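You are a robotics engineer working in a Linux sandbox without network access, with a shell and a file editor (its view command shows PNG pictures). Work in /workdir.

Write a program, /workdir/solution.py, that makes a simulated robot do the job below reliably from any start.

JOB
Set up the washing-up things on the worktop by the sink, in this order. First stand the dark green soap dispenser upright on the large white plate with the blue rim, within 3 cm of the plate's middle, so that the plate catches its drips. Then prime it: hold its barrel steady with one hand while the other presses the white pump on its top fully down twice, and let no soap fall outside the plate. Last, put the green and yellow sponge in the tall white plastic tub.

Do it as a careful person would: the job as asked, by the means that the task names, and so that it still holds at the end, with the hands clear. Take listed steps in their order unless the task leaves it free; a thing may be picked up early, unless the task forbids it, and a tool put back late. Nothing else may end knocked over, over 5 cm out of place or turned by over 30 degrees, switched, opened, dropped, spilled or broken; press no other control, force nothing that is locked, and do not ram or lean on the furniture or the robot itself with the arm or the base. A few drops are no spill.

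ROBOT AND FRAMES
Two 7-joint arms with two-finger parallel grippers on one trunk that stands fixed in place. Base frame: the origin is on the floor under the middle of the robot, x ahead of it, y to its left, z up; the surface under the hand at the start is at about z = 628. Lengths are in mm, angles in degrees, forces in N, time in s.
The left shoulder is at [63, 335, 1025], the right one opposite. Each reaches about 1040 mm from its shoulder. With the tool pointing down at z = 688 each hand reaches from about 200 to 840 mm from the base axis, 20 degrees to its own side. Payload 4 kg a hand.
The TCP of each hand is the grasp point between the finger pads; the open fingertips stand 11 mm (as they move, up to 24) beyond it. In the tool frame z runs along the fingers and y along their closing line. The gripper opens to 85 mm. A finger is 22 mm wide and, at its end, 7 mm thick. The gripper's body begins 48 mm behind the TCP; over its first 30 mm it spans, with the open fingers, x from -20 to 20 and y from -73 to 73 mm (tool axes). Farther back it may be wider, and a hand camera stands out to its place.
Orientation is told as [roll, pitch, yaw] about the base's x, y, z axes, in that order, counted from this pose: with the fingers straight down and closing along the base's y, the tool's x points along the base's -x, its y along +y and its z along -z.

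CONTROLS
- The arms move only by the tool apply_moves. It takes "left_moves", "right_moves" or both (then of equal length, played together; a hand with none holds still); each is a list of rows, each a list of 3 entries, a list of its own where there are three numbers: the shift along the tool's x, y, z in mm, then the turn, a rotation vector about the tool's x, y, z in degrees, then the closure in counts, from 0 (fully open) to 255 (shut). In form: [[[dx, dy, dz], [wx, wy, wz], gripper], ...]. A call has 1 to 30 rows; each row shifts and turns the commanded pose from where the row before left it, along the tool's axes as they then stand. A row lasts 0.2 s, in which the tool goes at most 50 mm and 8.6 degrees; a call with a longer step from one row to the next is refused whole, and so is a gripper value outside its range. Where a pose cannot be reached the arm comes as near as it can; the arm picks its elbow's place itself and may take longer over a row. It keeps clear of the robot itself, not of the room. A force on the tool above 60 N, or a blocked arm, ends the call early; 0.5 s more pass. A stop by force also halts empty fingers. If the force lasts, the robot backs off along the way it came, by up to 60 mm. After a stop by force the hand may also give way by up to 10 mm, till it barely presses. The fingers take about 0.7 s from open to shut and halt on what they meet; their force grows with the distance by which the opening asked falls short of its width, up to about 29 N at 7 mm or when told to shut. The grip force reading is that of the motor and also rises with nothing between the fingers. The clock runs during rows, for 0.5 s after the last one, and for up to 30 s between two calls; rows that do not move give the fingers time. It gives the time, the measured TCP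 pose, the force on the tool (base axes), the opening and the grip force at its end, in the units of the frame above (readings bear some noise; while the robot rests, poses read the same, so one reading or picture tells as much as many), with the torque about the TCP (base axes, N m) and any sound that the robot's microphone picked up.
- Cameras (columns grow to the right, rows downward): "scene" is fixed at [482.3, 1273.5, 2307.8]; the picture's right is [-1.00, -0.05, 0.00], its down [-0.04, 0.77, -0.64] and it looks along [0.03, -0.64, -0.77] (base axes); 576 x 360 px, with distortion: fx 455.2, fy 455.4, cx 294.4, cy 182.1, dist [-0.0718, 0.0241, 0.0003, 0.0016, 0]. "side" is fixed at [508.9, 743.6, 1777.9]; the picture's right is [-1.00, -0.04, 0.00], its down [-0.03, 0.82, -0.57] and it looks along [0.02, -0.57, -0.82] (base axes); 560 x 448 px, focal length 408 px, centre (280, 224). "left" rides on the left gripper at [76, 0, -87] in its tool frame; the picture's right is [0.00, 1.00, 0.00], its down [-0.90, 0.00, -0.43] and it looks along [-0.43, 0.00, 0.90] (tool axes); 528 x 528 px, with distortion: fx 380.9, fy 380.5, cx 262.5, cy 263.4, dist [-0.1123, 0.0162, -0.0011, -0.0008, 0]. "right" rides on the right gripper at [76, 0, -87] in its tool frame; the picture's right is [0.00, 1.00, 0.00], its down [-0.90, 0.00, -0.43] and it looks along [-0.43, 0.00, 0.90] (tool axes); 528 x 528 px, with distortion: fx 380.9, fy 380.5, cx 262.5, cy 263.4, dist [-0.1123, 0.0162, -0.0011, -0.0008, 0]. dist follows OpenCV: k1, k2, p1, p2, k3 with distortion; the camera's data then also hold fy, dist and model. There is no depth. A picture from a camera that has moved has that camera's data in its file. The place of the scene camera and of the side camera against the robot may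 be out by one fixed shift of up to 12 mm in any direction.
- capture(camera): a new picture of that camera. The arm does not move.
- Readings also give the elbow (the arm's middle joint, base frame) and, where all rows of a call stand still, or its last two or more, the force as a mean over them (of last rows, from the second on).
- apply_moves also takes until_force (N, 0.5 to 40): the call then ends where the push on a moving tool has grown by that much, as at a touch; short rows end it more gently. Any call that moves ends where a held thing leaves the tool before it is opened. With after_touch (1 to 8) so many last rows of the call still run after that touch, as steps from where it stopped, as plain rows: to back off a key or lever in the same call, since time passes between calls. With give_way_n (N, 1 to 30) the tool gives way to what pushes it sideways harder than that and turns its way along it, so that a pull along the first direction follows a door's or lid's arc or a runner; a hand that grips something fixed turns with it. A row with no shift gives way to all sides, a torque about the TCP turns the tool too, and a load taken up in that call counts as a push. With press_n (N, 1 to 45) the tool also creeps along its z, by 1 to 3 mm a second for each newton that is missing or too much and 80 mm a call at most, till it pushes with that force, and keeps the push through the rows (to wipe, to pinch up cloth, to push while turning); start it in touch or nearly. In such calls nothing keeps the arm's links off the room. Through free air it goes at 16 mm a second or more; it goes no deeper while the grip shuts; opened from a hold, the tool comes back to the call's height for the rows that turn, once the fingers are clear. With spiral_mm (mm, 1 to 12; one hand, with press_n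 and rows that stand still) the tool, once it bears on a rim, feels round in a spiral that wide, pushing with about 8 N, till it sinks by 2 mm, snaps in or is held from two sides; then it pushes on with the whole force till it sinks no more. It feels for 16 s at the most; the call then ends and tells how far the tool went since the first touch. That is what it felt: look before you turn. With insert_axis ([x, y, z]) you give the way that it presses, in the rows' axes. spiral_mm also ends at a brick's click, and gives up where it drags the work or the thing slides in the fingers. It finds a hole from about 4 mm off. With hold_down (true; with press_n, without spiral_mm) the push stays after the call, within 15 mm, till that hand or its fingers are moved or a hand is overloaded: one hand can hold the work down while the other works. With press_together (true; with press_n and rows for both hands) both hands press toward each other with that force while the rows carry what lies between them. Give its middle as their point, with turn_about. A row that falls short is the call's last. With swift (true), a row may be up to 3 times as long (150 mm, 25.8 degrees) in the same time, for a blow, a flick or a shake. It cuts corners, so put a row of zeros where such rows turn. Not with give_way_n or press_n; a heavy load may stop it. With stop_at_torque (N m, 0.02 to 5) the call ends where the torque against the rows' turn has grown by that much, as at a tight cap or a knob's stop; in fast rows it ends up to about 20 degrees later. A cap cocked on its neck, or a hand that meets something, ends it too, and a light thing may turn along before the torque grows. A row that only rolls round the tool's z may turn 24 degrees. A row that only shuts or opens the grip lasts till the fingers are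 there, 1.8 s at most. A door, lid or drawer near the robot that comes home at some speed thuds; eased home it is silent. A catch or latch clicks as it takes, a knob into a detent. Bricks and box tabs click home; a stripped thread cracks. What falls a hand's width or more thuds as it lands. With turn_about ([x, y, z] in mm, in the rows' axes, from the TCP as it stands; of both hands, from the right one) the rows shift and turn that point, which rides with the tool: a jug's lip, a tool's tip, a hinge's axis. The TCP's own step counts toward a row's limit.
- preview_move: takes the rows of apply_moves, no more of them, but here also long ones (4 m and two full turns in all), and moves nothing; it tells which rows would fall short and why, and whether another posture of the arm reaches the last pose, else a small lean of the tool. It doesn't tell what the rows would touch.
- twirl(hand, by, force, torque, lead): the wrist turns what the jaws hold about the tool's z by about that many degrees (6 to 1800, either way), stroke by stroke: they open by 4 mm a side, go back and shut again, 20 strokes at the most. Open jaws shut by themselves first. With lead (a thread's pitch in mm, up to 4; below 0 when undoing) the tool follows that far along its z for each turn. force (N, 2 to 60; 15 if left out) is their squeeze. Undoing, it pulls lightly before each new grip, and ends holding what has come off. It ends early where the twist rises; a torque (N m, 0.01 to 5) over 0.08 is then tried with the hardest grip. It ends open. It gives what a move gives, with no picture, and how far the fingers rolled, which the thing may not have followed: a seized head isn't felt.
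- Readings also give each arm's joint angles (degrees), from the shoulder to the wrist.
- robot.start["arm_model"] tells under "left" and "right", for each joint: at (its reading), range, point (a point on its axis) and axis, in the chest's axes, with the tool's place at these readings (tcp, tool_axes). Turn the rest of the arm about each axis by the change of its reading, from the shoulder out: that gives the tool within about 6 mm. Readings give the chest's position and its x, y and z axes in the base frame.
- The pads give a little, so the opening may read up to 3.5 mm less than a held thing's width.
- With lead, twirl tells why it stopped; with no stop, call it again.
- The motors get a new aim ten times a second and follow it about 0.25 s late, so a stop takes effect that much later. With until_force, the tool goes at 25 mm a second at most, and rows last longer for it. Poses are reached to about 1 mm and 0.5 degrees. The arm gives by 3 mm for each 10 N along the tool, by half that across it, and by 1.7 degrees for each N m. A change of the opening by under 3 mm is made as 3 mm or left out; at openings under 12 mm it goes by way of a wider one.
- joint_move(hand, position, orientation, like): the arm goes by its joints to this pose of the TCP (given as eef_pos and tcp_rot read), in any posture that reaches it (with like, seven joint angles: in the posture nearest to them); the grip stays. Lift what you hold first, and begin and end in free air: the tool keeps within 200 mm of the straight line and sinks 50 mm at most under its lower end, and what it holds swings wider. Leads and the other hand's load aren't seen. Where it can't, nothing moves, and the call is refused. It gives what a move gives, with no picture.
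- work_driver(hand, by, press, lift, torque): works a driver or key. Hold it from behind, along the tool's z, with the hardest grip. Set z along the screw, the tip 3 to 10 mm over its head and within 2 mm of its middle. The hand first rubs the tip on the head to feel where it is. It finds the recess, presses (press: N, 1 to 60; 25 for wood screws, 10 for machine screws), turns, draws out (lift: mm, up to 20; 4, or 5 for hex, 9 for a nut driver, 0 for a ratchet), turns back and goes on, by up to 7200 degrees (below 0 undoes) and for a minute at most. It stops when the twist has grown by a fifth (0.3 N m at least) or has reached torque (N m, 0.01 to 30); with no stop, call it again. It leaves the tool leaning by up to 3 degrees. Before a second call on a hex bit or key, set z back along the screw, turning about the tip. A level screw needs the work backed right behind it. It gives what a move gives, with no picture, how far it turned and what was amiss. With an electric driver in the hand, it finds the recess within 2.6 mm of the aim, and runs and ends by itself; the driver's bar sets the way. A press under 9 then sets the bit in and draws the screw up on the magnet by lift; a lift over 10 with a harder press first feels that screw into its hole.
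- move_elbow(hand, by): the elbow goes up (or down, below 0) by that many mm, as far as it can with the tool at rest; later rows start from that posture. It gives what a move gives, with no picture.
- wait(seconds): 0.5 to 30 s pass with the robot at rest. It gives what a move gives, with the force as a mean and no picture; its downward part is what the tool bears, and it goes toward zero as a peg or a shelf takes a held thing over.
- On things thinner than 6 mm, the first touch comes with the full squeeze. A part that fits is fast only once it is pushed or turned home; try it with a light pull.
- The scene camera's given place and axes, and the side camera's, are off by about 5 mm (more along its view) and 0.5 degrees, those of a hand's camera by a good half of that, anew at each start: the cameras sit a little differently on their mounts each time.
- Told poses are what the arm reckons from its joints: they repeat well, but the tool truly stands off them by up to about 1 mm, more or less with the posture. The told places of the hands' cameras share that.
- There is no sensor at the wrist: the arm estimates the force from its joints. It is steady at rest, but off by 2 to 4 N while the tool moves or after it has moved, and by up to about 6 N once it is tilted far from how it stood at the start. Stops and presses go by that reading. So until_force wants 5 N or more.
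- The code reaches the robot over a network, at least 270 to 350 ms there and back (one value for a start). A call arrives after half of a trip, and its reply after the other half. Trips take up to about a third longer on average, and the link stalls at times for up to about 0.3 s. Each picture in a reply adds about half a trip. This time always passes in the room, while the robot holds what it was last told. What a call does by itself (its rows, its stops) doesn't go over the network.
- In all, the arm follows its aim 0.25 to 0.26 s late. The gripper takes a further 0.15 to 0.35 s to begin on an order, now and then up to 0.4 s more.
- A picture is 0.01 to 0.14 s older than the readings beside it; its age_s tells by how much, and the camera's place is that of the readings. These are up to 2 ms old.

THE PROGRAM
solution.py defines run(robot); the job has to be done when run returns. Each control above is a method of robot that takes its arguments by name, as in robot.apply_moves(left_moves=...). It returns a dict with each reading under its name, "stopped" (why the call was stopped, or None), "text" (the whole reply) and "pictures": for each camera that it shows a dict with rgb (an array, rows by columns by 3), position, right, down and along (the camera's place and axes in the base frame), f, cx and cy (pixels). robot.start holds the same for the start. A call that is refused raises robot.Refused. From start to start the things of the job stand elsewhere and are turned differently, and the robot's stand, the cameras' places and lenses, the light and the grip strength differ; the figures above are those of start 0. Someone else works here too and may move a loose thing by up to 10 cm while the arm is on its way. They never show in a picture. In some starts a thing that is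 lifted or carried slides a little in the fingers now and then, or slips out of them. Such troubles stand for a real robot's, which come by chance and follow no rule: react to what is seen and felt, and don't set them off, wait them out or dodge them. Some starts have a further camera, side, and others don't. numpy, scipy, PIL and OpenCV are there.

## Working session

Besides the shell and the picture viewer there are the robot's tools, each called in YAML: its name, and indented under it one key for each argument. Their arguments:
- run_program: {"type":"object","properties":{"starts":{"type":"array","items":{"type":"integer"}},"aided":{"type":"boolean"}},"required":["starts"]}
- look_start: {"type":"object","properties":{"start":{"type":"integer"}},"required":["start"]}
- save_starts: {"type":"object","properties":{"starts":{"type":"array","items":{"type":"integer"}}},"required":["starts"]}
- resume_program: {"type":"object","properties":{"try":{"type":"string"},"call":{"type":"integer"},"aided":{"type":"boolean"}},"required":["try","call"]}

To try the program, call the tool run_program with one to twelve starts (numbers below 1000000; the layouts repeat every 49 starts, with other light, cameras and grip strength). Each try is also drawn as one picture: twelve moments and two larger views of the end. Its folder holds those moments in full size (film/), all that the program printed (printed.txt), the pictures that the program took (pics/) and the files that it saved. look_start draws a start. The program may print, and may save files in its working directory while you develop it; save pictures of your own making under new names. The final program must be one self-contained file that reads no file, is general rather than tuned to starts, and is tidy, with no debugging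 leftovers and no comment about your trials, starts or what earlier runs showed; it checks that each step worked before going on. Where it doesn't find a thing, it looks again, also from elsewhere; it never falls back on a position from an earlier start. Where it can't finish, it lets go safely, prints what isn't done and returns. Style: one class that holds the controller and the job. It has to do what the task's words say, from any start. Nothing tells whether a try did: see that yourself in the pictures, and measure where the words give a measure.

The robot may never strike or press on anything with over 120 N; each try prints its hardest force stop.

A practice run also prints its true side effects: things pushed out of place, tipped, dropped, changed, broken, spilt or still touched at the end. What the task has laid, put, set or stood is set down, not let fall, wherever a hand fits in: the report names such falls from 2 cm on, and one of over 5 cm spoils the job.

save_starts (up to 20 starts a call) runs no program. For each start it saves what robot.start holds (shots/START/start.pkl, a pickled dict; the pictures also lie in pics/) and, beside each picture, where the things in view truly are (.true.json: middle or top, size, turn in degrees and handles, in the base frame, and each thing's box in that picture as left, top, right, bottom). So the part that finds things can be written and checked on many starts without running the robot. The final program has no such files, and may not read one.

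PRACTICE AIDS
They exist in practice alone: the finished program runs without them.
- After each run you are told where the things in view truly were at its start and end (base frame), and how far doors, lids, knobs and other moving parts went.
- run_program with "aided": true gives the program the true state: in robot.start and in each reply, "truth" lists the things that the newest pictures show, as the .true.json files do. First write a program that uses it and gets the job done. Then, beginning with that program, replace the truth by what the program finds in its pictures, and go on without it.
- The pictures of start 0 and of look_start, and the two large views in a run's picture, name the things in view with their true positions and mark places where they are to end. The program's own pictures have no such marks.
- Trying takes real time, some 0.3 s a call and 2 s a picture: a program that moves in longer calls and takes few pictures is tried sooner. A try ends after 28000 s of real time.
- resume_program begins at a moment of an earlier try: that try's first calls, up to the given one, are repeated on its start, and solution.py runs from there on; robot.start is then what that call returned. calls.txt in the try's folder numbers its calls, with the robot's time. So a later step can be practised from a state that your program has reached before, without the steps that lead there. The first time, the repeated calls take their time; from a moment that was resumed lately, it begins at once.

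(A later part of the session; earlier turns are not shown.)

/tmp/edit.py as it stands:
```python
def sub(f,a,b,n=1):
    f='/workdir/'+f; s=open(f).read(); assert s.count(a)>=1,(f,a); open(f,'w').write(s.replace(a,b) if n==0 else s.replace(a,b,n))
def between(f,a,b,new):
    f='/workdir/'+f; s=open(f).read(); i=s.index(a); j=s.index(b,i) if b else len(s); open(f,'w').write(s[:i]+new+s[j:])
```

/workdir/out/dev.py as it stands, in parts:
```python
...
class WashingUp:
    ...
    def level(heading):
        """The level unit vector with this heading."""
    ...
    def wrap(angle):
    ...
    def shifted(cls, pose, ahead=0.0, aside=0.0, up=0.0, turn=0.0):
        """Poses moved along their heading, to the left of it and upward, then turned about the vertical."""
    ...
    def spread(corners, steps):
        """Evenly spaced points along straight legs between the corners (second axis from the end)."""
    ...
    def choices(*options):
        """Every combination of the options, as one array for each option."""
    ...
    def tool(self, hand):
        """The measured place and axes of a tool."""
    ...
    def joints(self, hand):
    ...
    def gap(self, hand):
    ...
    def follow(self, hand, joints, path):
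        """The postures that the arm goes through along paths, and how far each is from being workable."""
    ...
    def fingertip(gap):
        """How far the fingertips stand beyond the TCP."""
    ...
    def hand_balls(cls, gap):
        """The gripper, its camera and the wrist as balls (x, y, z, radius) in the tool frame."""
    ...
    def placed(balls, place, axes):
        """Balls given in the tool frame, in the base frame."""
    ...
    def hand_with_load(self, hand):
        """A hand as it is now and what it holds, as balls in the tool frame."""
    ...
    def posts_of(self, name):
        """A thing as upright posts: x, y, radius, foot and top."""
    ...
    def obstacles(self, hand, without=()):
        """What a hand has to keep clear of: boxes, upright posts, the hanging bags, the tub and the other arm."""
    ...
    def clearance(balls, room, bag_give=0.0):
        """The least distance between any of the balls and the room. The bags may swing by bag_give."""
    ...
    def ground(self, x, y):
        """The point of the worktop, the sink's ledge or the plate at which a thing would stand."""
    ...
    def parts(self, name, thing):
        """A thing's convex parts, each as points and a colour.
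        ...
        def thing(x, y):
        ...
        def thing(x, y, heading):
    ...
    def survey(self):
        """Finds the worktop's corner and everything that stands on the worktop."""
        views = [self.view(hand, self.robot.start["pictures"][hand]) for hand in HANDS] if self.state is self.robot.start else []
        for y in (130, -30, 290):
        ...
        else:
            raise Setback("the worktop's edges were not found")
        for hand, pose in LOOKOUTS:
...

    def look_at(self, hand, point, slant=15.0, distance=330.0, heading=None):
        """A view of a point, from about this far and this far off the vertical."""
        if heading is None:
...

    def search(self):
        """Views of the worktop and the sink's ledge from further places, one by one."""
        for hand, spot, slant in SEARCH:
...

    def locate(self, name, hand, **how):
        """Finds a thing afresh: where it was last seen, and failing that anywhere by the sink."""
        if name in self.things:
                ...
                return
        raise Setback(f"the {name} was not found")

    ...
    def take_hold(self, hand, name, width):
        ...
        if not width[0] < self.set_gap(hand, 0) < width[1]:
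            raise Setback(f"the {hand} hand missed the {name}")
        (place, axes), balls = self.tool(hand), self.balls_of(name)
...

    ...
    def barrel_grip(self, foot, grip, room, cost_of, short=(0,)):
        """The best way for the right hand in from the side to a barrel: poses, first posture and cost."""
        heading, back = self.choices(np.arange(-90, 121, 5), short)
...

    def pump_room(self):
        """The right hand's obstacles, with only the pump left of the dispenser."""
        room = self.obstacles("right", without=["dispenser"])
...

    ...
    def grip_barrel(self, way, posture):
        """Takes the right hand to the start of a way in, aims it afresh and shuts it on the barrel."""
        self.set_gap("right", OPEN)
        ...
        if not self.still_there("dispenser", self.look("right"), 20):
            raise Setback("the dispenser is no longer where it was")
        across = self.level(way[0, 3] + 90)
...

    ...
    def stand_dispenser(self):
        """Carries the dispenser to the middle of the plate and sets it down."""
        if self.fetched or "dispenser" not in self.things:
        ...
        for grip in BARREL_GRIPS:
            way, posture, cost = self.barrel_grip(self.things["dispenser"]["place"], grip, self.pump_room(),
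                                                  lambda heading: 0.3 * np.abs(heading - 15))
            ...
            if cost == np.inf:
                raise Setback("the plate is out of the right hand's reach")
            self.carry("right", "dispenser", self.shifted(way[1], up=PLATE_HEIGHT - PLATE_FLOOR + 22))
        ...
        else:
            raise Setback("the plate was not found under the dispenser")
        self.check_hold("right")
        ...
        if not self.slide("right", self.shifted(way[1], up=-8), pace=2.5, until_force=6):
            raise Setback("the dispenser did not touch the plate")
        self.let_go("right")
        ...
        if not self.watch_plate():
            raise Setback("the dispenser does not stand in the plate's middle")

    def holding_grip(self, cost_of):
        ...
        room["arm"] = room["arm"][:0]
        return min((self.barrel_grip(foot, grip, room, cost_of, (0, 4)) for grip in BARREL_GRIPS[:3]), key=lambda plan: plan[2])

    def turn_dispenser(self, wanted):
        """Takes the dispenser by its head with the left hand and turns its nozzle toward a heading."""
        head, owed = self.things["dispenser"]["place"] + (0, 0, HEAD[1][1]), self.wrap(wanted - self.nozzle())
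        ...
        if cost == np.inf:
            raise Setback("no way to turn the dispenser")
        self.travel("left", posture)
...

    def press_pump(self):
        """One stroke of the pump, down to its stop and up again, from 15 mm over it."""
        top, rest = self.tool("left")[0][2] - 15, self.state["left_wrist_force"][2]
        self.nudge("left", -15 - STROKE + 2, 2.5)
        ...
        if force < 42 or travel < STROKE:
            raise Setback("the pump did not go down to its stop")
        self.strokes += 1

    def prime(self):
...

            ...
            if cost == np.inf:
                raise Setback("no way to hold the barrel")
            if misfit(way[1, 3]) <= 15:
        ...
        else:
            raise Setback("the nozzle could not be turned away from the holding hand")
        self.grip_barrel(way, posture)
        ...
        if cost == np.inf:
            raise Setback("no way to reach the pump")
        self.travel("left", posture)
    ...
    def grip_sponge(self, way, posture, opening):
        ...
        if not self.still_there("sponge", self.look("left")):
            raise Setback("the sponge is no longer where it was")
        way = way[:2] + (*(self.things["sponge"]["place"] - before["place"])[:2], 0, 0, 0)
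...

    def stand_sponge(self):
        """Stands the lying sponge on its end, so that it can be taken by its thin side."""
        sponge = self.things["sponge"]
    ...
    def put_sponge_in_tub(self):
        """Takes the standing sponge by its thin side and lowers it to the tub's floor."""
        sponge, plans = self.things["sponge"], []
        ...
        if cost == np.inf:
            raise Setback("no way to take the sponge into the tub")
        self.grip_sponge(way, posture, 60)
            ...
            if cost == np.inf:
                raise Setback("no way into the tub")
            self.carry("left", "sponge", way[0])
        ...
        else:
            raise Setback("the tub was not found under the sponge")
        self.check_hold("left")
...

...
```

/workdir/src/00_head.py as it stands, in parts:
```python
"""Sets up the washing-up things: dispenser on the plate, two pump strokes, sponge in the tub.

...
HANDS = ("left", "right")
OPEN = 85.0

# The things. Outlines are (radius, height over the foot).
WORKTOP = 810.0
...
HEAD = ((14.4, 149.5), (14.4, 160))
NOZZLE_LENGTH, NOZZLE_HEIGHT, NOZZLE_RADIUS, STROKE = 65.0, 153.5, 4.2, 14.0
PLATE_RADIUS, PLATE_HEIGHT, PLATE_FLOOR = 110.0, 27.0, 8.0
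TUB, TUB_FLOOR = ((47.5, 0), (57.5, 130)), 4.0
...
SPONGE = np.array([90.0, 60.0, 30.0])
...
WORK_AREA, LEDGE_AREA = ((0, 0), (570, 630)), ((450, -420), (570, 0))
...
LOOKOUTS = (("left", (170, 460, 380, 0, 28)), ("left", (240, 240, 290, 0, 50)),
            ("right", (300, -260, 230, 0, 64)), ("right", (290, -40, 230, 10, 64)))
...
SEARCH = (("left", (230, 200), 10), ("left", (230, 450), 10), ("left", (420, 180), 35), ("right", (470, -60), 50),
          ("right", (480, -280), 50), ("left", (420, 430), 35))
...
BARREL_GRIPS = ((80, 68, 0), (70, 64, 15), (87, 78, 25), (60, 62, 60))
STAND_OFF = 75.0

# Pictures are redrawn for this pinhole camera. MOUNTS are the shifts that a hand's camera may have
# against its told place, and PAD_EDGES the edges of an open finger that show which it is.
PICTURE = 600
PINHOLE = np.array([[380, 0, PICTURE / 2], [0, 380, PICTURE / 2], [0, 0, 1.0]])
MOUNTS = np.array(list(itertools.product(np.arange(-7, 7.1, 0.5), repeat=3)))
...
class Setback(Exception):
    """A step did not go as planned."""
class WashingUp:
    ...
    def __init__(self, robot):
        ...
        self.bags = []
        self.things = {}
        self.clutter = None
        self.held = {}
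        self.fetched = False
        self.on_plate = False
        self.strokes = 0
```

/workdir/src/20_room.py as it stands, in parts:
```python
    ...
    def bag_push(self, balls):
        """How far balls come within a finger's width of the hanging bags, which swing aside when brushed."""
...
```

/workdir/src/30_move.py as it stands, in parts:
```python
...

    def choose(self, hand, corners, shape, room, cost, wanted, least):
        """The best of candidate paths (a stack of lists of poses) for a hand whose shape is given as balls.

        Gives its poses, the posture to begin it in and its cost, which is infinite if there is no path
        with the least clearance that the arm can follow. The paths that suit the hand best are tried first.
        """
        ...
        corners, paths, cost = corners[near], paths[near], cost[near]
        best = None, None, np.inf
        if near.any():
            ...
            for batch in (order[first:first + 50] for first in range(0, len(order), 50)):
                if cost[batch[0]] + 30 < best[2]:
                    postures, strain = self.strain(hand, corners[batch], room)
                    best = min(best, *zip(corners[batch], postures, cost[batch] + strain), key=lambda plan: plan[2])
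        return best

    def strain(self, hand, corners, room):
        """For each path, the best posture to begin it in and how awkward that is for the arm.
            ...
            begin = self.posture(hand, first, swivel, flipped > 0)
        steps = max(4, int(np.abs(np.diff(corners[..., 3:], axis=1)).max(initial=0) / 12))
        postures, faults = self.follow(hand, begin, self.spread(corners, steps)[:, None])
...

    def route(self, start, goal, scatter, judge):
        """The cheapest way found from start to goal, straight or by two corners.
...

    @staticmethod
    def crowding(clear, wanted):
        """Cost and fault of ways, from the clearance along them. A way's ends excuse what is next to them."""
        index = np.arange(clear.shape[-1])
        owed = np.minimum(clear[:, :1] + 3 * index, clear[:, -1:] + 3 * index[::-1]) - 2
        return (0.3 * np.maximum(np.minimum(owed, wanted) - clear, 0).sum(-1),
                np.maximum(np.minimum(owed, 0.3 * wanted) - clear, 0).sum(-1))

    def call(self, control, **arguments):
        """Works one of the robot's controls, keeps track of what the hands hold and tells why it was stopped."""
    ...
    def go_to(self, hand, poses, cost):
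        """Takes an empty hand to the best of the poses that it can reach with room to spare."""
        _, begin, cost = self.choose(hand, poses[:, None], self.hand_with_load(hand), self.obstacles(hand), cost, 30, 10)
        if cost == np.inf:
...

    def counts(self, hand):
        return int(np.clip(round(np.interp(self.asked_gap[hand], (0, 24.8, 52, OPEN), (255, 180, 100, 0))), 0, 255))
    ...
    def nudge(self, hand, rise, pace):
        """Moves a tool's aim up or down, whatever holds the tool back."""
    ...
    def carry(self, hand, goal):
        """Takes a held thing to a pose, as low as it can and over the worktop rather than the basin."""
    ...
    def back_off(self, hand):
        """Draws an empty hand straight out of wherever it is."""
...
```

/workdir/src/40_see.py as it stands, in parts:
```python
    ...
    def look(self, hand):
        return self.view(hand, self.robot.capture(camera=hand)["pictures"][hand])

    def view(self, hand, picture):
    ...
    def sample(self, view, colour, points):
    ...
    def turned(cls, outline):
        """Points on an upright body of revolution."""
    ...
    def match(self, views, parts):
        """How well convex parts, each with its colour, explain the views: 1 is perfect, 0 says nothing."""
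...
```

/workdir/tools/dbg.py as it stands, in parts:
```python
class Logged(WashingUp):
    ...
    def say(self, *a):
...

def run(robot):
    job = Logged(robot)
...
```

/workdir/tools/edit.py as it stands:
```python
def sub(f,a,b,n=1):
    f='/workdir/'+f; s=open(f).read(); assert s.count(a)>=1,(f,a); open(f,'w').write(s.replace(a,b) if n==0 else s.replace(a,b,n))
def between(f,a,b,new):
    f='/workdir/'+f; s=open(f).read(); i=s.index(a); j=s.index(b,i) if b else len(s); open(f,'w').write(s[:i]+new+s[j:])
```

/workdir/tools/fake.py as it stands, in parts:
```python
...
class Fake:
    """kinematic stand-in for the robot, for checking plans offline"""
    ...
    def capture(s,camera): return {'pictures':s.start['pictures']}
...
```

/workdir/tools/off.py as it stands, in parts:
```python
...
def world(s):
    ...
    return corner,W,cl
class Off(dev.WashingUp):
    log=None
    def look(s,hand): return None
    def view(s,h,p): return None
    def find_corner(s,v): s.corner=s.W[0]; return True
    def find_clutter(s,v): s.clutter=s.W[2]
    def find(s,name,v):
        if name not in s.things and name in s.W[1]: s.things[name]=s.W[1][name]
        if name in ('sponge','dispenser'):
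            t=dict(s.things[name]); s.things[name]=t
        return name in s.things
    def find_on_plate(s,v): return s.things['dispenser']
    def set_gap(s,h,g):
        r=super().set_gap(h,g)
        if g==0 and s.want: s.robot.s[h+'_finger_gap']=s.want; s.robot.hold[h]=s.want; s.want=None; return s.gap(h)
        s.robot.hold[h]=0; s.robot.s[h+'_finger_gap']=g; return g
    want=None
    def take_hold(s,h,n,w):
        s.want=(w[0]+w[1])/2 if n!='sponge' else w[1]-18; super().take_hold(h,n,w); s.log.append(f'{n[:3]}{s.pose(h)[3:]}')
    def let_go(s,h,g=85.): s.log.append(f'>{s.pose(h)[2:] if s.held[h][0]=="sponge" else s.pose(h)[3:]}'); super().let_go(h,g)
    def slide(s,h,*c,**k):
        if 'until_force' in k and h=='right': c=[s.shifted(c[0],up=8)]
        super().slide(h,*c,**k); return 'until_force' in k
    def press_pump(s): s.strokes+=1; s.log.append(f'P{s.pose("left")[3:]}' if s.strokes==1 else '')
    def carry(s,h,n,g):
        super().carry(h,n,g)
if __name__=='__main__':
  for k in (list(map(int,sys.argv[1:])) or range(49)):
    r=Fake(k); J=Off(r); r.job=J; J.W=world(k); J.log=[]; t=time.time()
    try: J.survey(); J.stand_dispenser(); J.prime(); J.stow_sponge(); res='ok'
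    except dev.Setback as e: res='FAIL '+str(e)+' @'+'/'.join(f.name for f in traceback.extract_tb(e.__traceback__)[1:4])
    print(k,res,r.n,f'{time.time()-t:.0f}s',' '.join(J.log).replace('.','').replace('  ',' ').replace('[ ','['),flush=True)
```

```bash
cd /workdir; cat > src/50_job.py <<'E'

    # ------------------------------------------------------------------ looking around

    def survey(self):
        """Finds the worktop's corner and everything that stands on the worktop."""
        views = [self.view(hand, self.robot.start["pictures"][hand]) for hand in HANDS if self.state is self.robot.start]
        for y in (130, -30, 290):
            self.go_to("left", np.array([[430.0, y, WORKTOP + 380, 0, 28]]), 0)
            views.append(self.look("left"))
            if self.find_corner(views):
                break
        else:
            raise Setback("the worktop's edges were not found")
        ahead, rise = self.choices((0, -30, 30, 60), (0, 20, 40))
        for hand, pose in LOOKOUTS:
            poses = np.tile(np.add(pose, (*self.corner, WORKTOP, 0, 0)), (len(rise), 1))
            self.go_to(hand, self.shifted(poses, ahead, 0, rise), np.abs(ahead) + rise)
            views.append(self.look(hand))
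        self.find_corner(views)
        missing = [name for name in ("plate", "dispenser", "tub", "sponge", "glass", "bowl") if not self.find(name, views)]
        for view in self.search() if missing else ():
            views.append(view)
            missing = [name for name in missing if not self.find(name, views)]
            if not missing:
                break
        self.find_clutter(views)

    def look_at(self, hand, point, slant=15.0, distance=330.0):
        """A view of a point, from about this far and this far off the vertical."""
        heading = np.degrees(np.arctan2(*(point - self.arms[hand]["point"][1])[1::-1]))
        turn, tilt, farther = self.choices(range(-90, 91, 15), (0, 12, -12, 25), (0, -40, 40, 90))
        poses = np.stack([*np.broadcast_arrays(*point, heading + turn), slant + tilt + 15], -1)
        axes, (ahead, down) = self.axes(poses), (np.sin(np.radians(slant + tilt)), np.cos(np.radians(slant + tilt)))
        poses = self.shifted(poses, -(distance + farther) * ahead, 0, (distance + farther) * down)
        poses[:, :3] -= axes @ CAMERA
        self.go_to(hand, poses, 0.4 * np.abs(turn) + 2 * np.abs(tilt) + 0.4 * np.abs(farther))
        return self.look(hand)

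    def search(self):
        """Views of the worktop and the sink's ledge from further places, one by one."""
        for hand, spot, slant in SEARCH:
            try:
                if hand not in self.held:
                    yield self.look_at(hand, np.add((*spot, 50), (*self.corner, WORKTOP)), slant, 380)
            except Setback:
                continue

    def locate(self, name, hand, **how):
        """Finds a thing afresh: where it was last seen, and failing that anywhere by the sink."""
        if name in self.things:
            point = self.things[name]["place"] + (0, 0, 60 * (name in ("dispenser", "tub")))
            if self.find(name, [self.look_at(hand, point, **how)]):
                return
        views = []
        for view in self.search():
            views.append(view)
            if self.find(name, views):
                return
        raise Setback(f"the {name} was not found")

    def still_there(self, name, hand, within=12):
        """Measures a thing's place again from where a hand is and tells whether it is about where it was."""
        before = self.things[name]
        return self.find(name, [self.look(hand)]) and np.linalg.norm(self.things[name]["place"] - before["place"]) < within

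    # ------------------------------------------------------------------ holding

    def take_hold(self, hand, name, asked, expected):
        """Closes the fingers on a thing and checks by the opening that nothing else is between them."""
        if abs(self.set_gap(hand, asked) - expected) > 5:
            raise Setback(f"the {hand} hand missed the {name}")
        (place, axes), thing = self.tool(hand), self.things[name]
        self.held[hand] = {"name": name, "gap": self.gap(hand), "from": self.pose(hand),
                           "offset": (thing["place"] - place) @ axes, "turn": axes.T @ thing["axes"]}

    def holds(self, hand):
        """Whether a hand still has what it took. The sponge is too soft to feel, so it is looked at."""
        if self.held[hand]["name"] == "sponge":
            return self.match([self.look(hand)], self.parts("sponge", self.things["sponge"])) > 0.2
        return self.gap(hand) > self.held[hand]["gap"] - 10

    def check_hold(self, hand):
        if not self.holds(hand):
            raise Setback(f"the {self.held[hand]['name']} is not in the {hand} hand")

    def let_go(self, hand, gap=OPEN):
        self.held.pop(hand, None)
        self.set_gap(hand, gap)

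    def put_back(self, hand):
        """Sets what a hand holds down where it was taken from."""
        origin = self.held[hand]["from"]
        if np.linalg.norm((origin - self.pose(hand))[:2]) > 10:
            self.carry(hand, self.shifted(origin, up=25))
        self.slide(hand, self.shifted(origin, up=-3), pace=2.5, until_force=6)

    # ------------------------------------------------------------------ the dispenser

    def nozzle(self):
        return np.degrees(np.arctan2(*self.things["dispenser"]["axes"][1::-1, 0]))

    def barrel_grip(self, foot, grip, room, cost_of, short=(0,), after=None):
        """The best way for the right hand in from the side to a barrel: poses, first posture and cost."""
        heading, back = self.choices(np.arange(-90, 121, 5), short)
        poses = self.shifted(np.stack(np.broadcast_arrays(*foot[:2], foot[2] + grip[1], heading, grip[0]), -1), -2 - back)
        corners = np.stack([self.shifted(poses, -STAND_OFF), poses, self.shifted(poses, up=12)], 1)
        cost = cost_of(heading) + grip[2] + back ** 2
        return self.choose("right", corners, self.hand_balls(OPEN), room, cost, 12, -2, after)

    def pump_room(self, *without):
        """The right hand's obstacles, with only the pump left of the dispenser."""
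        room = self.obstacles("right", ["dispenser", "bags", *without])
        room["posts"] += self.posts_of("dispenser")[2:]
        return room

    def grip_over_plate(self, grip, after=None):
        """The best side grip at the plate's middle."""
        return self.barrel_grip(self.ground(*self.things["plate"]["place"][:2]), grip,
                                self.obstacles("right", ["dispenser", "bags", "arm"]),
                                lambda heading: 0.2 * np.abs(heading - 40), (0, 4, 8, 12, 17, 22), after)

    def grip_barrel(self, way, posture):
        """Takes the right hand to the start of a way in, aims it afresh and shuts it on the barrel."""
        self.travel("right", posture)
        before = self.things["dispenser"]
        if not self.still_there("dispenser", "right", 20):
            raise Setback("the dispenser is no longer where it was")
        across = self.level(way[0, 3] + 90)
        shift = across * ((self.things["dispenser"]["place"] - before["place"]) @ across)
        self.things["dispenser"] = {**before, "place": before["place"] + shift}
        way = way[:2] + (*shift, 0, 0)
        self.slide("right", self.shifted(way[0], 10), way[1], pace=10)
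        self.take_hold("right", "dispenser", 0, 73.5)

    def watch_plate(self):
        """Looks down on the plate with the left hand and notes whether the dispenser stands in its middle."""
        for _ in range(2):
            before = self.things.get("plate")
            self.locate("plate", "left", slant=0, distance=440)
            if before and np.linalg.norm(self.things["plate"]["place"] - before["place"]) < 20:
                break
        found = self.find_on_plate(self.last_view["left"])
        if found:
            self.things["dispenser"] = found
        self.on_plate = bool(found) and np.linalg.norm((found["place"] - self.things["plate"]["place"])[:2]) < 27
        return self.on_plate

    def check_plate(self):
        if not self.watch_plate():
            raise Setback("the dispenser does not stand in the plate's middle")

    def stand_dispenser(self):
        """Carries the dispenser to the middle of the plate and sets it down."""
        if self.watch_plate():
            return
        if self.fetched or "dispenser" not in self.things:
            self.locate("dispenser", "right", slant=52, distance=320)
            self.watch_plate()
        self.fetched = True
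        plans = []
        for grip in BARREL_GRIPS:
            way, posture, cost = self.barrel_grip(self.things["dispenser"]["place"], grip, self.pump_room(),
                                                  lambda heading: 0.3 * np.abs(heading - 15))
            if cost < np.inf:
                plans.append((cost + self.grip_over_plate(grip, (way[0], posture))[2], grip, way, posture))
        _, grip, way, posture = self.cheapest(plans, "no way to take the dispenser to the plate")
        self.grip_barrel(way, posture)
        self.slide("right", self.shifted(self.pose("right"), up=16), pace=6)
        for _ in range(4):
            self.check_hold("right")
            way = self.cheapest([self.grip_over_plate(grip)[::-1]], "the plate is out of the right hand's reach")[2]
            self.carry("right", self.shifted(way[1], up=PLATE_HEIGHT - PLATE_FLOOR + 22))
            if self.still_there("plate", "left"):
                break
        else:
            raise Setback("the plate was not found under the dispenser")
        self.check_hold("right")
        if not self.slide("right", self.shifted(way[1], up=-14), pace=2.5, until_force=6):
            raise Setback("the dispenser did not touch the plate")
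        if not self.still_there("plate", "left"):
            raise Setback("the plate is no longer under the dispenser")
        self.let_go("right")
        self.slide("right", self.shifted(self.pose("right"), -STAND_OFF, 0, 2), pace=12)
        self.check_plate()

    def turn_dispenser(self, wanted):
        """Takes the dispenser by its head with the left hand and turns its nozzle toward a heading."""
        head, owed = self.things["dispenser"]["place"] + (0, 0, HEAD[1][1]), self.wrap(wanted - self.nozzle())
        askew, lean, turn = self.choices(np.add.outer((0, 180), (-24, 0, 24)).ravel(), (0, 15, 30),
                                         np.add.outer((0, -360 * np.sign(owed)), np.arange(-90, 91, 15)).ravel() + owed)
        poses = np.stack(np.broadcast_arrays(*head, self.wrap(self.nozzle() + askew), lean), -1)
        poses[:, :3] -= self.axes(poses)[..., 2] * 14 + (0, 0, 5)
        corners = np.stack([self.shifted(poses, up=45), poses, self.shifted(poses, up=6, turn=turn),
                            self.shifted(poses, up=45, turn=turn)], 1)
        left = np.abs(self.wrap(owed - turn))
        cost = np.where((left < abs(owed) - 10) & (np.abs(turn) < 200), 1.5 * np.maximum(left - 15, 0), np.inf)
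        cost += 0.2 * np.abs(turn) + 0.5 * lean + 0.4 * np.abs(self.wrap(2 * askew))
        plan = self.choose("left", corners, self.hand_balls(55), self.obstacles("left", ["dispenser", "bags"]), cost, 15, 4)
        _, posture, way = self.cheapest([plan[::-1]], "no way to turn the dispenser")
        self.travel("left", posture)
        self.set_gap("left", 55)
        self.slide("left", way[1], pace=8)
        self.take_hold("left", "dispenser", 0, 28.5)
        self.slide("left", self.shifted(way[1], up=7), pace=2)
        self.slide("left", way[2])
        self.slide("left", self.shifted(way[2], up=-6.5), pace=2)
        self.let_go("left", 55)
        self.slide("left", way[3], pace=10)
        self.set_gap("left", OPEN)

    def hold_barrel(self):
        """Grips the barrel with the right hand so that the nozzle points away from that hand."""
        def misfit(heading):
            return np.maximum(np.abs(self.wrap(heading - self.nozzle())) - 45, 0)

        def cost_of(heading):
            return 0.2 * np.abs(heading - 40) + np.minimum(2 * misfit(heading), 60)

        for _ in range(5):
            foot, room = self.things["dispenser"]["place"], self.pump_room("arm")
            plans = [self.barrel_grip(foot, grip, room, cost_of, (0, 4))[::-1] for grip in BARREL_GRIPS[:3]]
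            _, posture, way = self.cheapest(plans, "no way to hold the barrel")
            if misfit(way[1, 3]) <= 15:
                self.grip_barrel(way, posture)
                return
            self.turn_dispenser(way[1, 3])
            self.check_plate()
        raise Setback("the nozzle could not be turned away from the holding hand")

    def press_pump(self):
        """One stroke of the pump from 15 mm over it: down in steps till it yields no more, and up again."""
        top, rest = self.tool("left")[0][2] - 15, self.state["left_wrist_force"][2]
        sunk, travel, bottomed = 15 + STROKE - 4, 0.0, False
        self.nudge("left", -sunk, 2.5)
        while not bottomed and sunk < 70 and self.state["left_wrist_force"][2] - rest < 50:
            self.nudge("left", -3, 3)
            sunk, before, travel = sunk + 3, travel, top - self.tool("left")[0][2]
            bottomed = travel > STROKE - 3 and travel - before < 0.4
        self.nudge("left", sunk, 5)
        self.call("wait", seconds=1.5)
        if travel < STROKE - 3 or travel > STROKE + 6:
            raise Setback("the pump did not go down to its stop")
        self.strokes += 1

    def prime(self):
        """Holds the barrel with the right hand and presses the pump with the left one's shut fingers."""
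        self.check_plate() if self.setbacks else None
        self.hold_barrel()
        self.set_gap("left", 0)
        heading, lean = self.choices(np.arange(-180, 180, 15), (0, 10, 20, 30))
        head = self.things["dispenser"]["place"] + (0, 0, HEAD[1][1])
        poses = np.stack(np.broadcast_arrays(*head, heading, lean), -1)
        axes = self.axes(poses)
        poses[:, :3] += 8 * (lean > 0)[:, None] * axes[..., 0] - self.fingertip(0) * axes[..., 2]
        room = self.obstacles("left", ["dispenser", "bags"])
        room["balls"] = room["balls"][np.linalg.norm(room["balls"][:, :2] - head[:2], axis=1) > 66]
        corners = np.stack([self.shifted(poses, up=45), self.shifted(poses, up=-STROKE - 8)], 1)
        plan = self.choose("left", corners, self.hand_balls(0), room, 1.5 * lean + 0.1 * np.abs(heading), 20, 3)
        _, posture, way = self.cheapest([plan[::-1]], "no way to reach the pump")
        self.travel("left", posture)
        self.slide("left", self.shifted(way[0], up=-30), pace=8)
        while self.strokes < 2:
            self.check_hold("right")
            self.press_pump()
        self.call("wait", seconds=2)
        self.slide("left", way[0], pace=10)
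        self.let_go("right")
        self.slide("right", self.shifted(self.pose("right"), -STAND_OFF), pace=12)
        self.set_gap("left", OPEN)
        self.check_plate()

    # ------------------------------------------------------------------ the sponge

    def grip_sponge(self, way, posture, width):
        """Takes the left hand to the start of a way in, aims it afresh and closes it lightly on the sponge."""
        self.travel("left", posture)
        before = self.things["sponge"]
        if not self.still_there("sponge", "left"):
            raise Setback("the sponge is no longer where it was")
        way = way[:2] + (*(self.things["sponge"]["place"] - before["place"])[:2], 0, 0, 0)
        self.set_gap("left", width + 22)
        self.slide("left", way[0] + 0.2 * (way[1] - way[0]), way[1], pace=10)
        self.take_hold("left", "sponge", width - SQUEEZE, width - SQUEEZE)
        self.slide("left", self.shifted(self.pose("left"), up=25), pace=8)

    def standing_place(self, grip, tip, width, after=None):
        """The best way to set the sponge on its end, once the hand at this grip has leant by tip."""
        sponge, axes = self.things["sponge"], self.axes(grip)
        ahead, aside, turn = self.choices(*[np.arange(-200, 201, 40)] * 2, np.arange(-120, 121, 20))
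        poses = np.stack(np.broadcast_arrays(sponge["place"][0] + ahead, sponge["place"][1] + aside,
                                             WORKTOP + SPONGE[0] / 2, grip[3] + turn, grip[4] + tip), -1)
        room = self.obstacles("left", ["sponge", "worktop", "bags"])
        columns = np.stack(np.broadcast_arrays(*poses.T[:2, :, None], WORKTOP + np.array([20, 80, 140, 200]), 35), -1)
        free, inward = self.clearance(columns, room), (poses[:, :2] - self.corner).min(1)
        cost = 0.25 * np.hypot(ahead, aside) + 0.2 * np.abs(turn) + 2 * np.maximum(45 - free, 0) + 2 * np.maximum(90 - inward, 0)
        cost[(free < 10) | (inward < 50) | (poses[:, 1] - self.corner[1] > WORK_AREA[1][1] - 50)] = np.inf
        poses[:, :3] -= self.axes(poses) @ ((sponge["place"] - grip[:3]) @ axes)
        corners = np.stack([self.shifted(poses, up=25), poses, self.shifted(poses, -60 * np.sign(tip), 0, 45)], 1)
        return self.choose("left", corners, self.hand_balls(width + 18), room, cost, 20, 5, after)

    def stand_sponge(self):
        """Stands the lying sponge on its end, so that it can be taken by its thin side."""
        sponge, plans = self.things["sponge"], []
        width, room = SPONGE[1 + (abs(sponge["axes"][2, 1]) > 0.5)], self.obstacles("left", ["sponge", "worktop", "bags"])
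        along = np.degrees(np.arctan2(*sponge["axes"][1::-1, 0]))
        for heading, (lean, tip) in itertools.product(self.wrap(along + np.array([0, 180])), SPONGE_GRIPS):
            tips = np.stack(np.broadcast_arrays(*sponge["place"] - (0, 0, 5), heading, np.full(3, lean)), -1)
            poses = self.shifted(tips, np.sign(tip) * np.array([10, 0, 20]), 0, 10 * abs(np.sin(np.radians(lean))) - 6)
            poses[:, :3] -= self.axes(poses)[..., 2] * self.fingertip(width - SQUEEZE)
            corners = np.stack([self.shifted(poses, up=75), poses], 1)
            way, posture, cost = self.choose("left", corners, self.hand_balls(width + 22), room, np.array([0, 20, 20]), 10, 0)
            if cost < np.inf:
                plans.append((cost + self.standing_place(way[1], tip, width, (way[0], posture))[2], tip, way, posture))
        _, tip, way, posture = self.cheapest(plans, "no way to stand the sponge up")
        self.grip_sponge(way, posture, width)
        self.check_hold("left")
        way = self.cheapest([self.standing_place(self.pose("left"), tip, width)[::-1]], "no place to stand the sponge")[2]
        self.carry("left", way[0])
        self.check_hold("left")
        self.slide("left", way[1], pace=4)
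        self.let_go("left", width + 18)
        self.slide("left", way[2], pace=10)
        self.set_gap("left", OPEN)

    def tub_entry(self, grip, after=None):
        """The best way down into the tub for the upright sponge, taken at this grip."""
        tub, lean, reach = self.things["tub"]["place"], grip[4], grip[2] - WORKTOP
        now = self.pose("left")[3] if after is None else after[0][3]
        turn, tilt, short, ahead = self.choices(np.arange(-240, 241, 15), (0, 15, 30), (0, 6, 12), (0, 6))
        corners = []
        for height, share in ((TUB[1][1] + 14, 1), (TUB[1][1] - 50, 0.45), (TUB_FLOOR + short, 0)):
            angle = np.radians(tilt * share * np.sign(lean + 1))
            foot = np.stack(np.broadcast_arrays(*tub[:2], tub[2] + height, now + turn, lean + np.degrees(angle)), -1)
            corners.append(self.shifted(foot, ahead * np.sign(lean) + (14 - reach) * np.sin(angle), 0,
                                        reach * np.cos(angle) + 30 * np.abs(np.sin(angle))))
        top = self.placed(np.array([(-22, 0, 0, 10), (22, 0, 0, 10.0)]), np.zeros(3), self.axes(np.array([0, 0, 0, 0, lean])).T)
        return self.choose("left", np.stack(corners, 1), np.concatenate([self.hand_balls(SPONGE[2] + 3), top]),
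                           self.obstacles("left", ["sponge", "bags"]), tilt + 3 * short + ahead + 0.15 * np.abs(turn), 4, -1, after)

    def put_sponge_in_tub(self):
        """Takes the standing sponge by its thin side and lowers it to the tub's floor."""
        sponge, room, plans = self.things["sponge"], self.obstacles("left", ["sponge", "bags"]), []
        across = np.degrees(np.arctan2(*sponge["axes"][1::-1, 1]))
        for heading, lean in itertools.product(self.wrap(across + np.array([0, 180])), (0, 12, 24, -12, -24)):
            pose = np.array([*sponge["place"][:2], WORKTOP + SPONGE[0] - 8, heading, lean])
            corners = np.array([[self.shifted(pose, up=70), pose]])
            way, posture, cost = self.choose("left", corners, self.hand_balls(SPONGE[2] + 22), room, 0.5 * abs(lean), 15, 3)
            if cost < np.inf:
                plans.append((cost + self.tub_entry(pose, (way[0], posture))[2], way, posture))
        _, grip, posture = self.cheapest(plans, "no way to take the sponge into the tub")
        self.grip_sponge(grip, posture, SPONGE[2])
        for _ in range(4):
            self.check_hold("left")
            way = self.cheapest([self.tub_entry(grip[1])[::-1]], "no way into the tub")[2]
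            self.carry("left", way[0])
            if self.still_there("tub", "left"):
                break
        else:
            raise Setback("the tub was not found under the sponge")
        self.check_hold("left")
        way = self.cheapest([self.tub_entry(grip[1])[::-1]], "no way into the tub")[2]
        self.slide("left", *way[:2], pace=8)
        self.slide("left", way[2], pace=4, until_force=7)
        self.let_go("left", SPONGE[2] + 6)
        self.slide("left", way[1], way[0], pace=10)

    def see_sponge_in_tub(self, view):
        """Whether a view into the tub shows the sponge there."""
        spots = self.turned([(radius, 80) for radius in (6, 18, 30, 40)]) + self.things["tub"]["place"]
        return np.mean(self.sample(view, "sponge", spots) > 0.3) > 0.12

    def stow_sponge(self):
        self.go_to("right", np.array([[330, self.corner[1] - 150, 1100, 0, 50], [330, -335, 1150, 0, 40.0]]), np.array([0, 30]))
        self.locate("tub", "left", slant=30, distance=380)
        for _ in range(4):
            self.locate("sponge", "left")
            if abs(self.things["sponge"]["axes"][2, 0]) > 0.9:
                break
            self.stand_sponge()
        else:
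            raise Setback("the sponge does not stay on its end")
        self.put_sponge_in_tub()
        self.set_gap("left", OPEN)
        self.stowed = self.see_sponge_in_tub(self.look("left"))
        if not self.stowed:
            raise Setback("the sponge is not to be seen in the tub")
        self.back_off("left")

    # ------------------------------------------------------------------ the job

    def recover(self):
        """Sets down what the hands still hold and draws them back into free air."""
        for hand in HANDS:
            for action in (self.put_back, self.let_go, self.back_off):
                try:
                    if action != self.put_back or (hand in self.held and self.holds(hand)):
                        action(hand)
                except Setback as setback:
                    print(f"Setback while clearing the hands: {setback}.")

    def run(self):
        while self.setbacks < MOST_SETBACKS:
            try:
                if self.clutter is None:
                    self.survey()
                if not self.on_plate:
                    self.stand_dispenser()
                if self.strokes < 2:
                    self.prime()
                if not self.stowed:
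                    self.stow_sponge()
                self.check_plate()
                print("Done.")
                return
            except Setback as setback:
                print(f"Setback: {setback}.")
                self.setbacks += 1
                self.recover()
        steps = (("the dispenser is not on the plate", self.on_plate), ("the dispenser is not primed", self.strokes == 2),
                 ("the sponge is not in the tub", self.stowed))
        print("Not finished:", "; ".join(words for words, done in steps if not done) or "the last check failed")
E
cd tools; python - <<'E'
from edit import *
sub('src/00_head.py','''        self.strokes = 0
''','''        self.strokes = 0
        self.stowed = False
        self.setbacks = 0
''')
sub('src/00_head.py','''        self.things = {}
''','''        self.things = {}
        self.last_view = {}
''')
sub('src/00_head.py','''STAND_OFF = 75.0
''','''STAND_OFF = 75.0
# Grips on the lying sponge as lean and the further lean that stands it up, and how far it is squeezed.
SPONGE_GRIPS = ((-20, 90), (-38, 90), (48, -90))
SQUEEZE = 11.0
MOST_SETBACKS = 3
''')
sub('src/00_head.py','''OPEN = 85.0
''','''OPEN = 85.0
CAMERA = (76, 0, -87)
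''')
sub('src/40_see.py','''        return self.view(hand, self.robot.capture(camera=hand)["pictures"][hand])
''','''        self.last_view[hand] = self.view(hand, self.robot.capture(camera=hand)["pictures"][hand])
        return self.last_view[hand]
''')
sub('src/30_move.py','cost, wanted, least):','cost, wanted, least, after=None):')
sub('src/30_move.py','self.strain(hand, corners[batch], room)','self.strain(hand, corners[batch], room, after)')
between('src/30_move.py','    def strain','        steps = max(4','''    def strain(self, hand, corners, room, after):
        """For each path, the best posture to begin it in and how awkward that is for the arm.

        A hand that holds something has to get there in one sweep from where it is, or from after: a pose and a posture.
        """
        after = (self.pose(hand), self.joints(hand)) if hand in self.held else after
        swivel, flipped = np.zeros((2, 1)) if after else self.choices((-25, 0, 25, 50), (0, 1))
        first = np.repeat(corners[:, :1], len(swivel), 1)
        if after:
            lead = self.spread(np.stack(np.broadcast_arrays(after[0], first), -2), 16)
            begin = self.follow(hand, np.tile(after[1], (len(first), 1, 1)), lead)[0][..., -1, :]
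        else:
            begin = self.posture(hand, first, swivel, flipped > 0)
''')
sub('src/30_move.py','''    def route(self''','''    @staticmethod
    def cheapest(plans, complaint):
        """The best of plans that each begin with their cost."""
        best = min(plans, key=lambda plan: plan[0], default=(np.inf,))
        if best[0] == np.inf:
            raise Setback(complaint)
        return best

    def route(self''')
# plans are (cost, posture, way)
sub('src/30_move.py','''        Gives its poses, the posture to begin it in and its cost, which is infinite if there is no path
        with the least clearance that the arm can follow. The paths that suit the hand best are tried first.''','''        Gives its cost, the posture to begin it in and its poses. The cost is infinite if the arm can follow
        no path that has the least clearance. The paths that suit the hand best are tried first.''')
sub('src/30_move.py','best = None, None, np.inf','best = np.inf, None, None')
sub('src/30_move.py','+ 30 < best[2]','+ 30 < best[0]')
sub('src/30_move.py','*zip(corners[batch], postures, cost[batch] + strain), key=lambda plan: plan[2])','*zip(cost[batch] + strain, postures, corners[batch]), key=lambda plan: plan[0])')
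between('src/30_move.py','        _, begin, cost = self.choose(hand, poses[:, None]','    def counts','''        plan = self.choose(hand, poses[:, None], self.hand_with_load(hand), self.obstacles(hand), cost, 30, 10)
        self.travel(hand, self.cheapest([plan], f"no free place for the {hand} hand")[1])

''')
f='src/50_job.py'
sub(f,'[::-1]]',']',0); sub(f,'(0, 4))[::-1] for','(0, 4)) for')
sub(f,'way, posture, cost = self.','cost, posture, way = self.',0)
sub(f,'(way[0], posture))[2]','(way[0], posture))[0]',0)
sub(f,'poses, first posture and cost','cost, first posture and poses')
between('tools/dbg.py','def run(robot):',None,'''    def recover(self):
        import sys, traceback
        tb = sys.exc_info()[2]
        self.say("RECOVER", sys.exc_info()[1], "/".join(f.name for f in traceback.extract_tb(tb)[1:]))
        super().recover()

    def holds(self, hand):
        if self.held[hand]["name"] == "sponge":
            r = super().holds(hand)
            self.say("  holds", r, round(self.match([self.last_view[hand]], self.parts("sponge", self.things["sponge"])), 2))
            return r
        return super().holds(hand)


def run(robot):
    Logged(robot).run()
''')
between('tools/off.py','class Off',None,'''class Off(dev.WashingUp):
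    def look(s,hand): s.last_view[hand]=None
    def view(s,h,p): return None
    def find_corner(s,v): s.corner=s.W[0]; s.bags=list(np.add(dev.BAGS,(*s.corner,0,810,810))); return True
    def find_clutter(s,v): s.clutter=s.W[2]
    def find(s,name,v):
        if name not in s.things and name in s.W[1]: s.things[name]=s.W[1][name]
        return True
    def find_on_plate(s,v): return s.things['dispenser']
    def set_gap(s,h,g):
        r=super().set_gap(h,g)
        if s.want: s.robot.s[h+'_finger_gap']=s.want; s.robot.hold[h]=s.want; s.want=None; return s.gap(h)
        s.robot.hold[h]=0; s.robot.s[h+'_finger_gap']=g; return g
    want=None
    def holds(s,h): return True
    def see_sponge_in_tub(s,v): return True
    def take_hold(s,h,n,a,w):
        s.want=w; super().take_hold(h,n,a,w); s.log.append(f'{n[:1]}{s.pose(h)[3:]}')
    def let_go(s,h,g=85.):
        n=s.held[h]["name"]; t=s.things[n]['place']; p=s.bag_push(s.placed(s.hand_with_load(h),*s.tool(h)))
        s.log.append(f'>{s.pose(h)[3:]}'+(f'z{t[2]-855:.0f},d{np.linalg.norm((s.pose(h)-s.held[h]["from"])[:2]):.0f}' if n=='sponge' else f'o{np.linalg.norm((t-s.things["plate"]["place"])[:2]):.0f}')+(f'BAG{p:.0f}' if p>8 else '')); super().let_go(h,g)
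    def slide(s,h,*c,**k):
        if 'until_force' in k and h=='right': c=[s.shifted(c[0],up=14)]
        super().slide(h,*c,**k); return 'until_force' in k
    def press_pump(s): s.strokes+=1; s.log.append(f'P{s.pose("left")[3:]}' if s.strokes==1 else '')
def trial(k,W=None):
    r=Fake(k%60); J=Off(r); r.job=J; J.W=W or world(k); J.log=[]; t=time.time()
    try: J.survey(); J.stand_dispenser(); J.prime(); J.stow_sponge(); J.check_plate(); res='ok'
    except dev.Setback as e: res='FAIL '+str(e)+' @'+'/'.join(f.name for f in traceback.extract_tb(e.__traceback__)[1:4])
    print(k,res,r.n,f'{time.time()-t:.0f}s',' '.join(J.log).replace('.','').replace('  ',' ').replace('[ ','['),flush=True)
    return J
if __name__=='__main__':
  for k in (list(map(int,sys.argv[1:])) or range(49)): trial(k)
''')
E
cd ..; tools/build.sh "" out/dev.py; export OMP_NUM_THREADS=1; (python tools/off.py $(seq 0 2 48) > out/off1.txt 2>&1 &); python tools/off.py $(seq 1 2 48) > out/off2.txt 2>&1; sleep 15; sort -n out/off1.txt out/off2.txt
```

```text
0 ok 82 8s d[30 70] >[50 70]o0 d[18 0] >[-110  0]o0 d[55 70] P[0 0] >[55 70]o0 s[3 -38] >[63 52]z0,d17 s[-27 12] >[-27 12]z16,d404
1 ok 81 8s d[-15 87] >[40 87]o0 d[-9 0] >[-110  0]o0 d[55 70] P[0 0] >[55 70]o0 s[-67 -20] >[-107  70]z-0,d102 s[-17  0] >[-92  0]z16,d380
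2 ok 80 8s d[-10 70] >[70 70]o0 d[-12  0] >[-95  0]o0 d[75 70] P[0 0] >[75 70]o0 s[90 -20] >[90 70]z-0,d175 s[-0 0] >[-0 0]z16,d370
3 ok 69 8s d[35 70] >[40 70]o0 d[95 70] P[0 0] >[95 70]o0 s[-80 -38] >[-100  52]z-0,d108 s[-10 12] >[-10 12]z16,d436
4 ok 67 6s d[15 70] >[50 70]o0 d[70 70] P[0 0] >[70 70]o0 s[35 -38] >[75 52]z-0,d31 s[-15  0] >[-15  0]z16,d390
5 ok 72 7s d[-25 87] >[35 87]o0 d[90 70] P[0 0] >[90 70]o0 s[69 -20] >[-51 70]z-0,d15 s[-141 -12] >[-156 -12]z16,d426
6 ok 79 7s d[15 70] >[40 70]o0 d[-77  0] >[35 -0]o0 d[50 70] P[0 0] >[50 70]o0 s[-1 -38] >[79 52]z0,d28 s[-11 12] >[-11 12]z16,d443
7 FAIL no way to take the sponge into the tub @stow_sponge/put_sponge_in_tub/cheapest 67 6s d[40 70] >[50 70]o0 d[-64  0] >[35 -0]o0 d[50 70] P[0 0] >[50 70]o0 s[-77 -20] >[-117  70]z-0,d115
8 ok 64 7s d[0 70] >[40 70]o0 d[55 70] P[0 0] >[55 70]o0 s[-127  48] >[-127 -42]z-0,d36 s[-37 12] >[-37 12]z16,d227
9 FAIL no way to take the sponge into the tub @stow_sponge/put_sponge_in_tub/cheapest 56 5s d[15 87] >[45 87]o0 d[45 70] P[0 0] >[45 70]o0 s[9 -38] >[69 52]z-0,d59
10 ok 79 8s d[-35 70] >[40 70]o0 d[-105  -0] >[25 -0]o0 d[45 70] P[0 0] >[45 70]o0 s[-77 -20] >[-77 70]z0,d76 s[13 12] >[-17 12]z16,d395
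11 ok 80 9s d[15 70] >[40 70]o0 d[-5 0] >[-115  0]o0 d[50 70] P[0 0] >[50 70]o0 s[-113 -38] >[-113  52]z0,d50 s[-23  0] >[-23  0]z16,d288
12 ok 65 7s d[15 70] >[50 70]o0 d[55 70] P[0 0] >[55 70]o0 s[-93 -20] >[-73 70]z-0,d29 s[17 12] >[-13 12]z16,d245
13 ok 80 8s d[35 70] >[50 70]o0 d[-8 0] >[-115  0]o0 d[50 70] P[0 0] >[50 70]o0 s[5 -38] >[85 52]z-0,d28 s[-5 12] >[-5 12]z16,d408
14 ok 75 7s d[35 70] >[40 70]o0 d[-55  0] >[0 -0]o0 d[45 70] P[0 0] >[45 70]o0 s[-138  48] >[-118 -42]z0,d62 s[-28  0] >[-28  0]z16,d353
15 FAIL no way to take the sponge into the tub @stow_sponge/put_sponge_in_tub/cheapest 68 7s d[15 70] >[40 70]o0 d[-69 15] >[49 15]o6 d[40 70] P[-0 10] >[40 70]o6 s[3 -20] >[-117  70]z-0,d58
16 ok 67 7s d[15 70] >[45 70]o0 d[50 70] P[0 0] >[50 70]o0 s[23 -38] >[63 52]z0,d25 s[-27  0] >[-27  0]z16,d375
17 ok 67 7s d[15 70] >[40 70]o0 d[15 70] P[-0 10] >[15 70]o0 s[98 48] >[78 -42]z0,d53 s[-12 12] >[-12 12]z16,d427
18 ok 81 7s d[20 70] >[40 70]o0 d[-77  0] >[-30 -0]o0 d[15 70] P[0 0] >[15 70]o0 s[93 -20] >[93 70]z-0,d128 s[3 12] >[3 12]z16,d421
19 ok 67 7s d[30 70] >[45 70]o0 d[70 70] P[0 10] >[70 70]o0 s[-52 -20] >[-112  70]z-0,d78 s[-22 12] >[-22 12]z16,d408
20 ok 63 7s d[20 70] >[40 70]o0 d[50 70] P[0 0] >[50 70]o0 s[97 48] >[117 -42]z0,d31 s[27 12] >[12 12]z16,d282
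21 ok 82 7s d[-30 70] >[45 70]o0 d[-20 30] >[-66 30]o5 d[45 70] P[0 20] >[45 70]o5 s[-96 48] >[-96 -42]z-0,d36 s[-6 12] >[-6 12]z16,d372
22 ok 66 7s d[20 70] >[50 70]o0 d[50 70] P[0 0] >[50 70]o0 s[-90 -20] >[-90 70]z-0,d11 s[180 -12] >[165 -12]z16,d401
23 ok 82 8s d[20 70] >[55 70]o0 d[20 0] >[-105  0]o0 d[60 70] P[0 0] >[60 70]o0 s[-63 -20] >[-123  70]z-0,d185 s[-33  0] >[-33  0]z16,d430
24 FAIL no way to take the sponge into the tub @stow_sponge/put_sponge_in_tub/cheapest 52 6s d[0 70] >[40 70]o0 d[45 70] P[0 10] >[45 70]o0 s[-57 -38] >[-77 52]z0,d34
25 ok 71 7s d[-10 87] >[40 87]o0 d[85 70] P[0 0] >[85 70]o0 s[93 48] >[93 -42]z0,d85 s[3 -12] >[138 -12]z16,d464BAG31
26 ok 77 8s d[5 70] >[40 70]o0 d[11 0] >[-110  0]o0 d[55 70] P[0 0] >[55 70]o0 s[-93 48] >[-93 -42]z0,d109 s[-3 0] >[-3 0]z16,d332
27 FAIL no way to take the sponge into the tub @stow_sponge/put_sponge_in_tub/cheapest 54 6s d[10 70] >[40 70]o0 d[45 70] P[0 0] >[45 70]o0 s[-51 -20] >[-91 70]z-0,d28
28 ok 69 8s d[15 70] >[40 70]o0 d[50 70] P[0 0] >[50 70]o0 s[-85 -20] >[-105  70]z-0,d29 s[-15 12] >[-15 12]z16,d383
29 ok 68 8s d[15 70] >[40 70]o0 d[50 70] P[0 0] >[50 70]o0 s[119 -20] >[39 70]z-0,d42 s[-51 12] >[-36 12]z16,d206
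30 ok 68 8s d[40 70] >[40 70]o0 d[5 70] P[0 0] >[5 70]o0 s[-106 -38] >[-106  52]z-0,d60 s[-16 12] >[-16 12]z16,d427
31 FAIL no way to take the sponge into the tub @stow_sponge/put_sponge_in_tub/cheapest 68 7s d[-5 80] >[45 80]o0 d[-110  -0] >[20 -0]o0 d[45 70] P[0 0] >[45 70]o0 s[-117 -38] >[-117  52]z-0,d35
32 ok 72 8s d[15 70] >[65 70]o0 d[-10 70] P[0 0] >[-10 70]o0 s[159 48] >[59 -42]z0,d64 s[-31 12] >[-31 12]z16,d434
33 ok 68 8s d[15 70] >[55 70]o0 d[60 70] P[0 0] >[60 70]o0 s[110 48] >[90 -42]z0,d36 s[-0 0] >[-0 0]z16,d399
34 ok 66 7s d[10 70] >[45 70]o0 d[55 70] P[0 0] >[55 70]o0 s[16 -20] >[76 70]z-0,d60 s[-14  0] >[-14  0]z16,d370
35 FAIL no way to take the sponge into the tub @stow_sponge/put_sponge_in_tub/cheapest 55 5s d[15 70] >[45 70]o0 d[35 70] P[0 0] >[35 70]o0 s[106 -20] >[66 70]z-0,d28
36 FAIL no way to take the sponge into the tub @stow_sponge/put_sponge_in_tub/cheapest 54 5s d[20 70] >[40 70]o0 d[45 70] P[0 0] >[45 70]o0 s[-79 -20] >[-119  70]z-0,d80
37 FAIL no way to take the sponge into the tub @stow_sponge/put_sponge_in_tub/cheapest 67 6s d[-15 87] >[60 87]o12 d[-105  -0] >[45 -0]o12 d[60 80] P[0 0] >[60 80]o12 s[91 48] >[71 -42]z-0,d36
38 ok 79 7s d[0 70] >[40 70]o0 d[-108  -0] >[25 -0]o0 d[40 70] P[0 0] >[40 70]o0 s[23 -20] >[83 70]z-0,d30 s[-7 0] >[-7 0]z16,d384
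39 ok 77 8s d[35 70] >[60 70]o0 d[-24  0] >[25 -0]o0 d[60 70] P[0 0] >[60 70]o0 s[-12 -20] >[-72 70]z-0,d26 s[18 12] >[18 12]z16,d250
40 ok 82 8s d[45 70] >[50 70]o0 d[20 0] >[-110  0]o0 d[50 70] P[0 0] >[50 70]o0 s[-10 -38] >[-90 52]z-0,d23 s[0 0] >[0 0]z16,d342
41 ok 65 7s d[15 70] >[40 70]o0 d[50 70] P[0 0] >[50 70]o0 s[-85 -38] >[-105  52]z-0,d53 s[-15 12] >[-15 12]z16,d449
42 ok 77 7s d[-30 87] >[45 87]o0 d[-40  0] >[-120  0]o0 d[45 70] P[0 0] >[45 70]o0 s[-145  48] >[-105 -42]z0,d34 s[-15 12] >[-15 12]z16,d377
43 ok 68 8s d[15 70] >[45 70]o0 d[45 70] P[0 20] >[45 70]o0 s[8 -38] >[88 52]z-0,d28 s[-2 12] >[-2 12]z16,d405
44 ok 67 8s d[15 70] >[40 70]o0 d[115 70] P[0 0] >[115 70]o0 s[-84 -38] >[-104  52]z0,d53 s[-14  0] >[-14  0]z16,d395
45 FAIL no way to take the sponge into the tub @stow_sponge/put_sponge_in_tub/cheapest 66 6s d[25 70] >[45 70]o0 d[-77  0] >[35 -0]o0 d[50 70] P[0 0] >[50 70]o0 s[-117 -38] >[-117  52]z-0,d146
46 FAIL no way to take the sponge into the tub @stow_sponge/put_sponge_in_tub/cheapest 68 5s d[-40 80] >[50 80]o0 d[-35  0] >[-120  0]o0 d[45 70] P[0 0] >[45 70]o0 s[-78 -20] >[-118  70]z-0,d107
47 ok 77 7s d[15 70] >[40 70]o0 d[-65  0] >[40 -0]o0 d[55 70] P[0 0] >[55 70]o0 s[153 -20] >[-127  70]z-0,d157 s[-37  0] >[-37  0]z16,d485
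48 ok 66 7s d[20 70] >[40 70]o0 d[70 70] P[0 0] >[70 70]o0 s[29 -20] >[-51 70]z-0,d69 s[39 0] >[39 0]z16,d181
```

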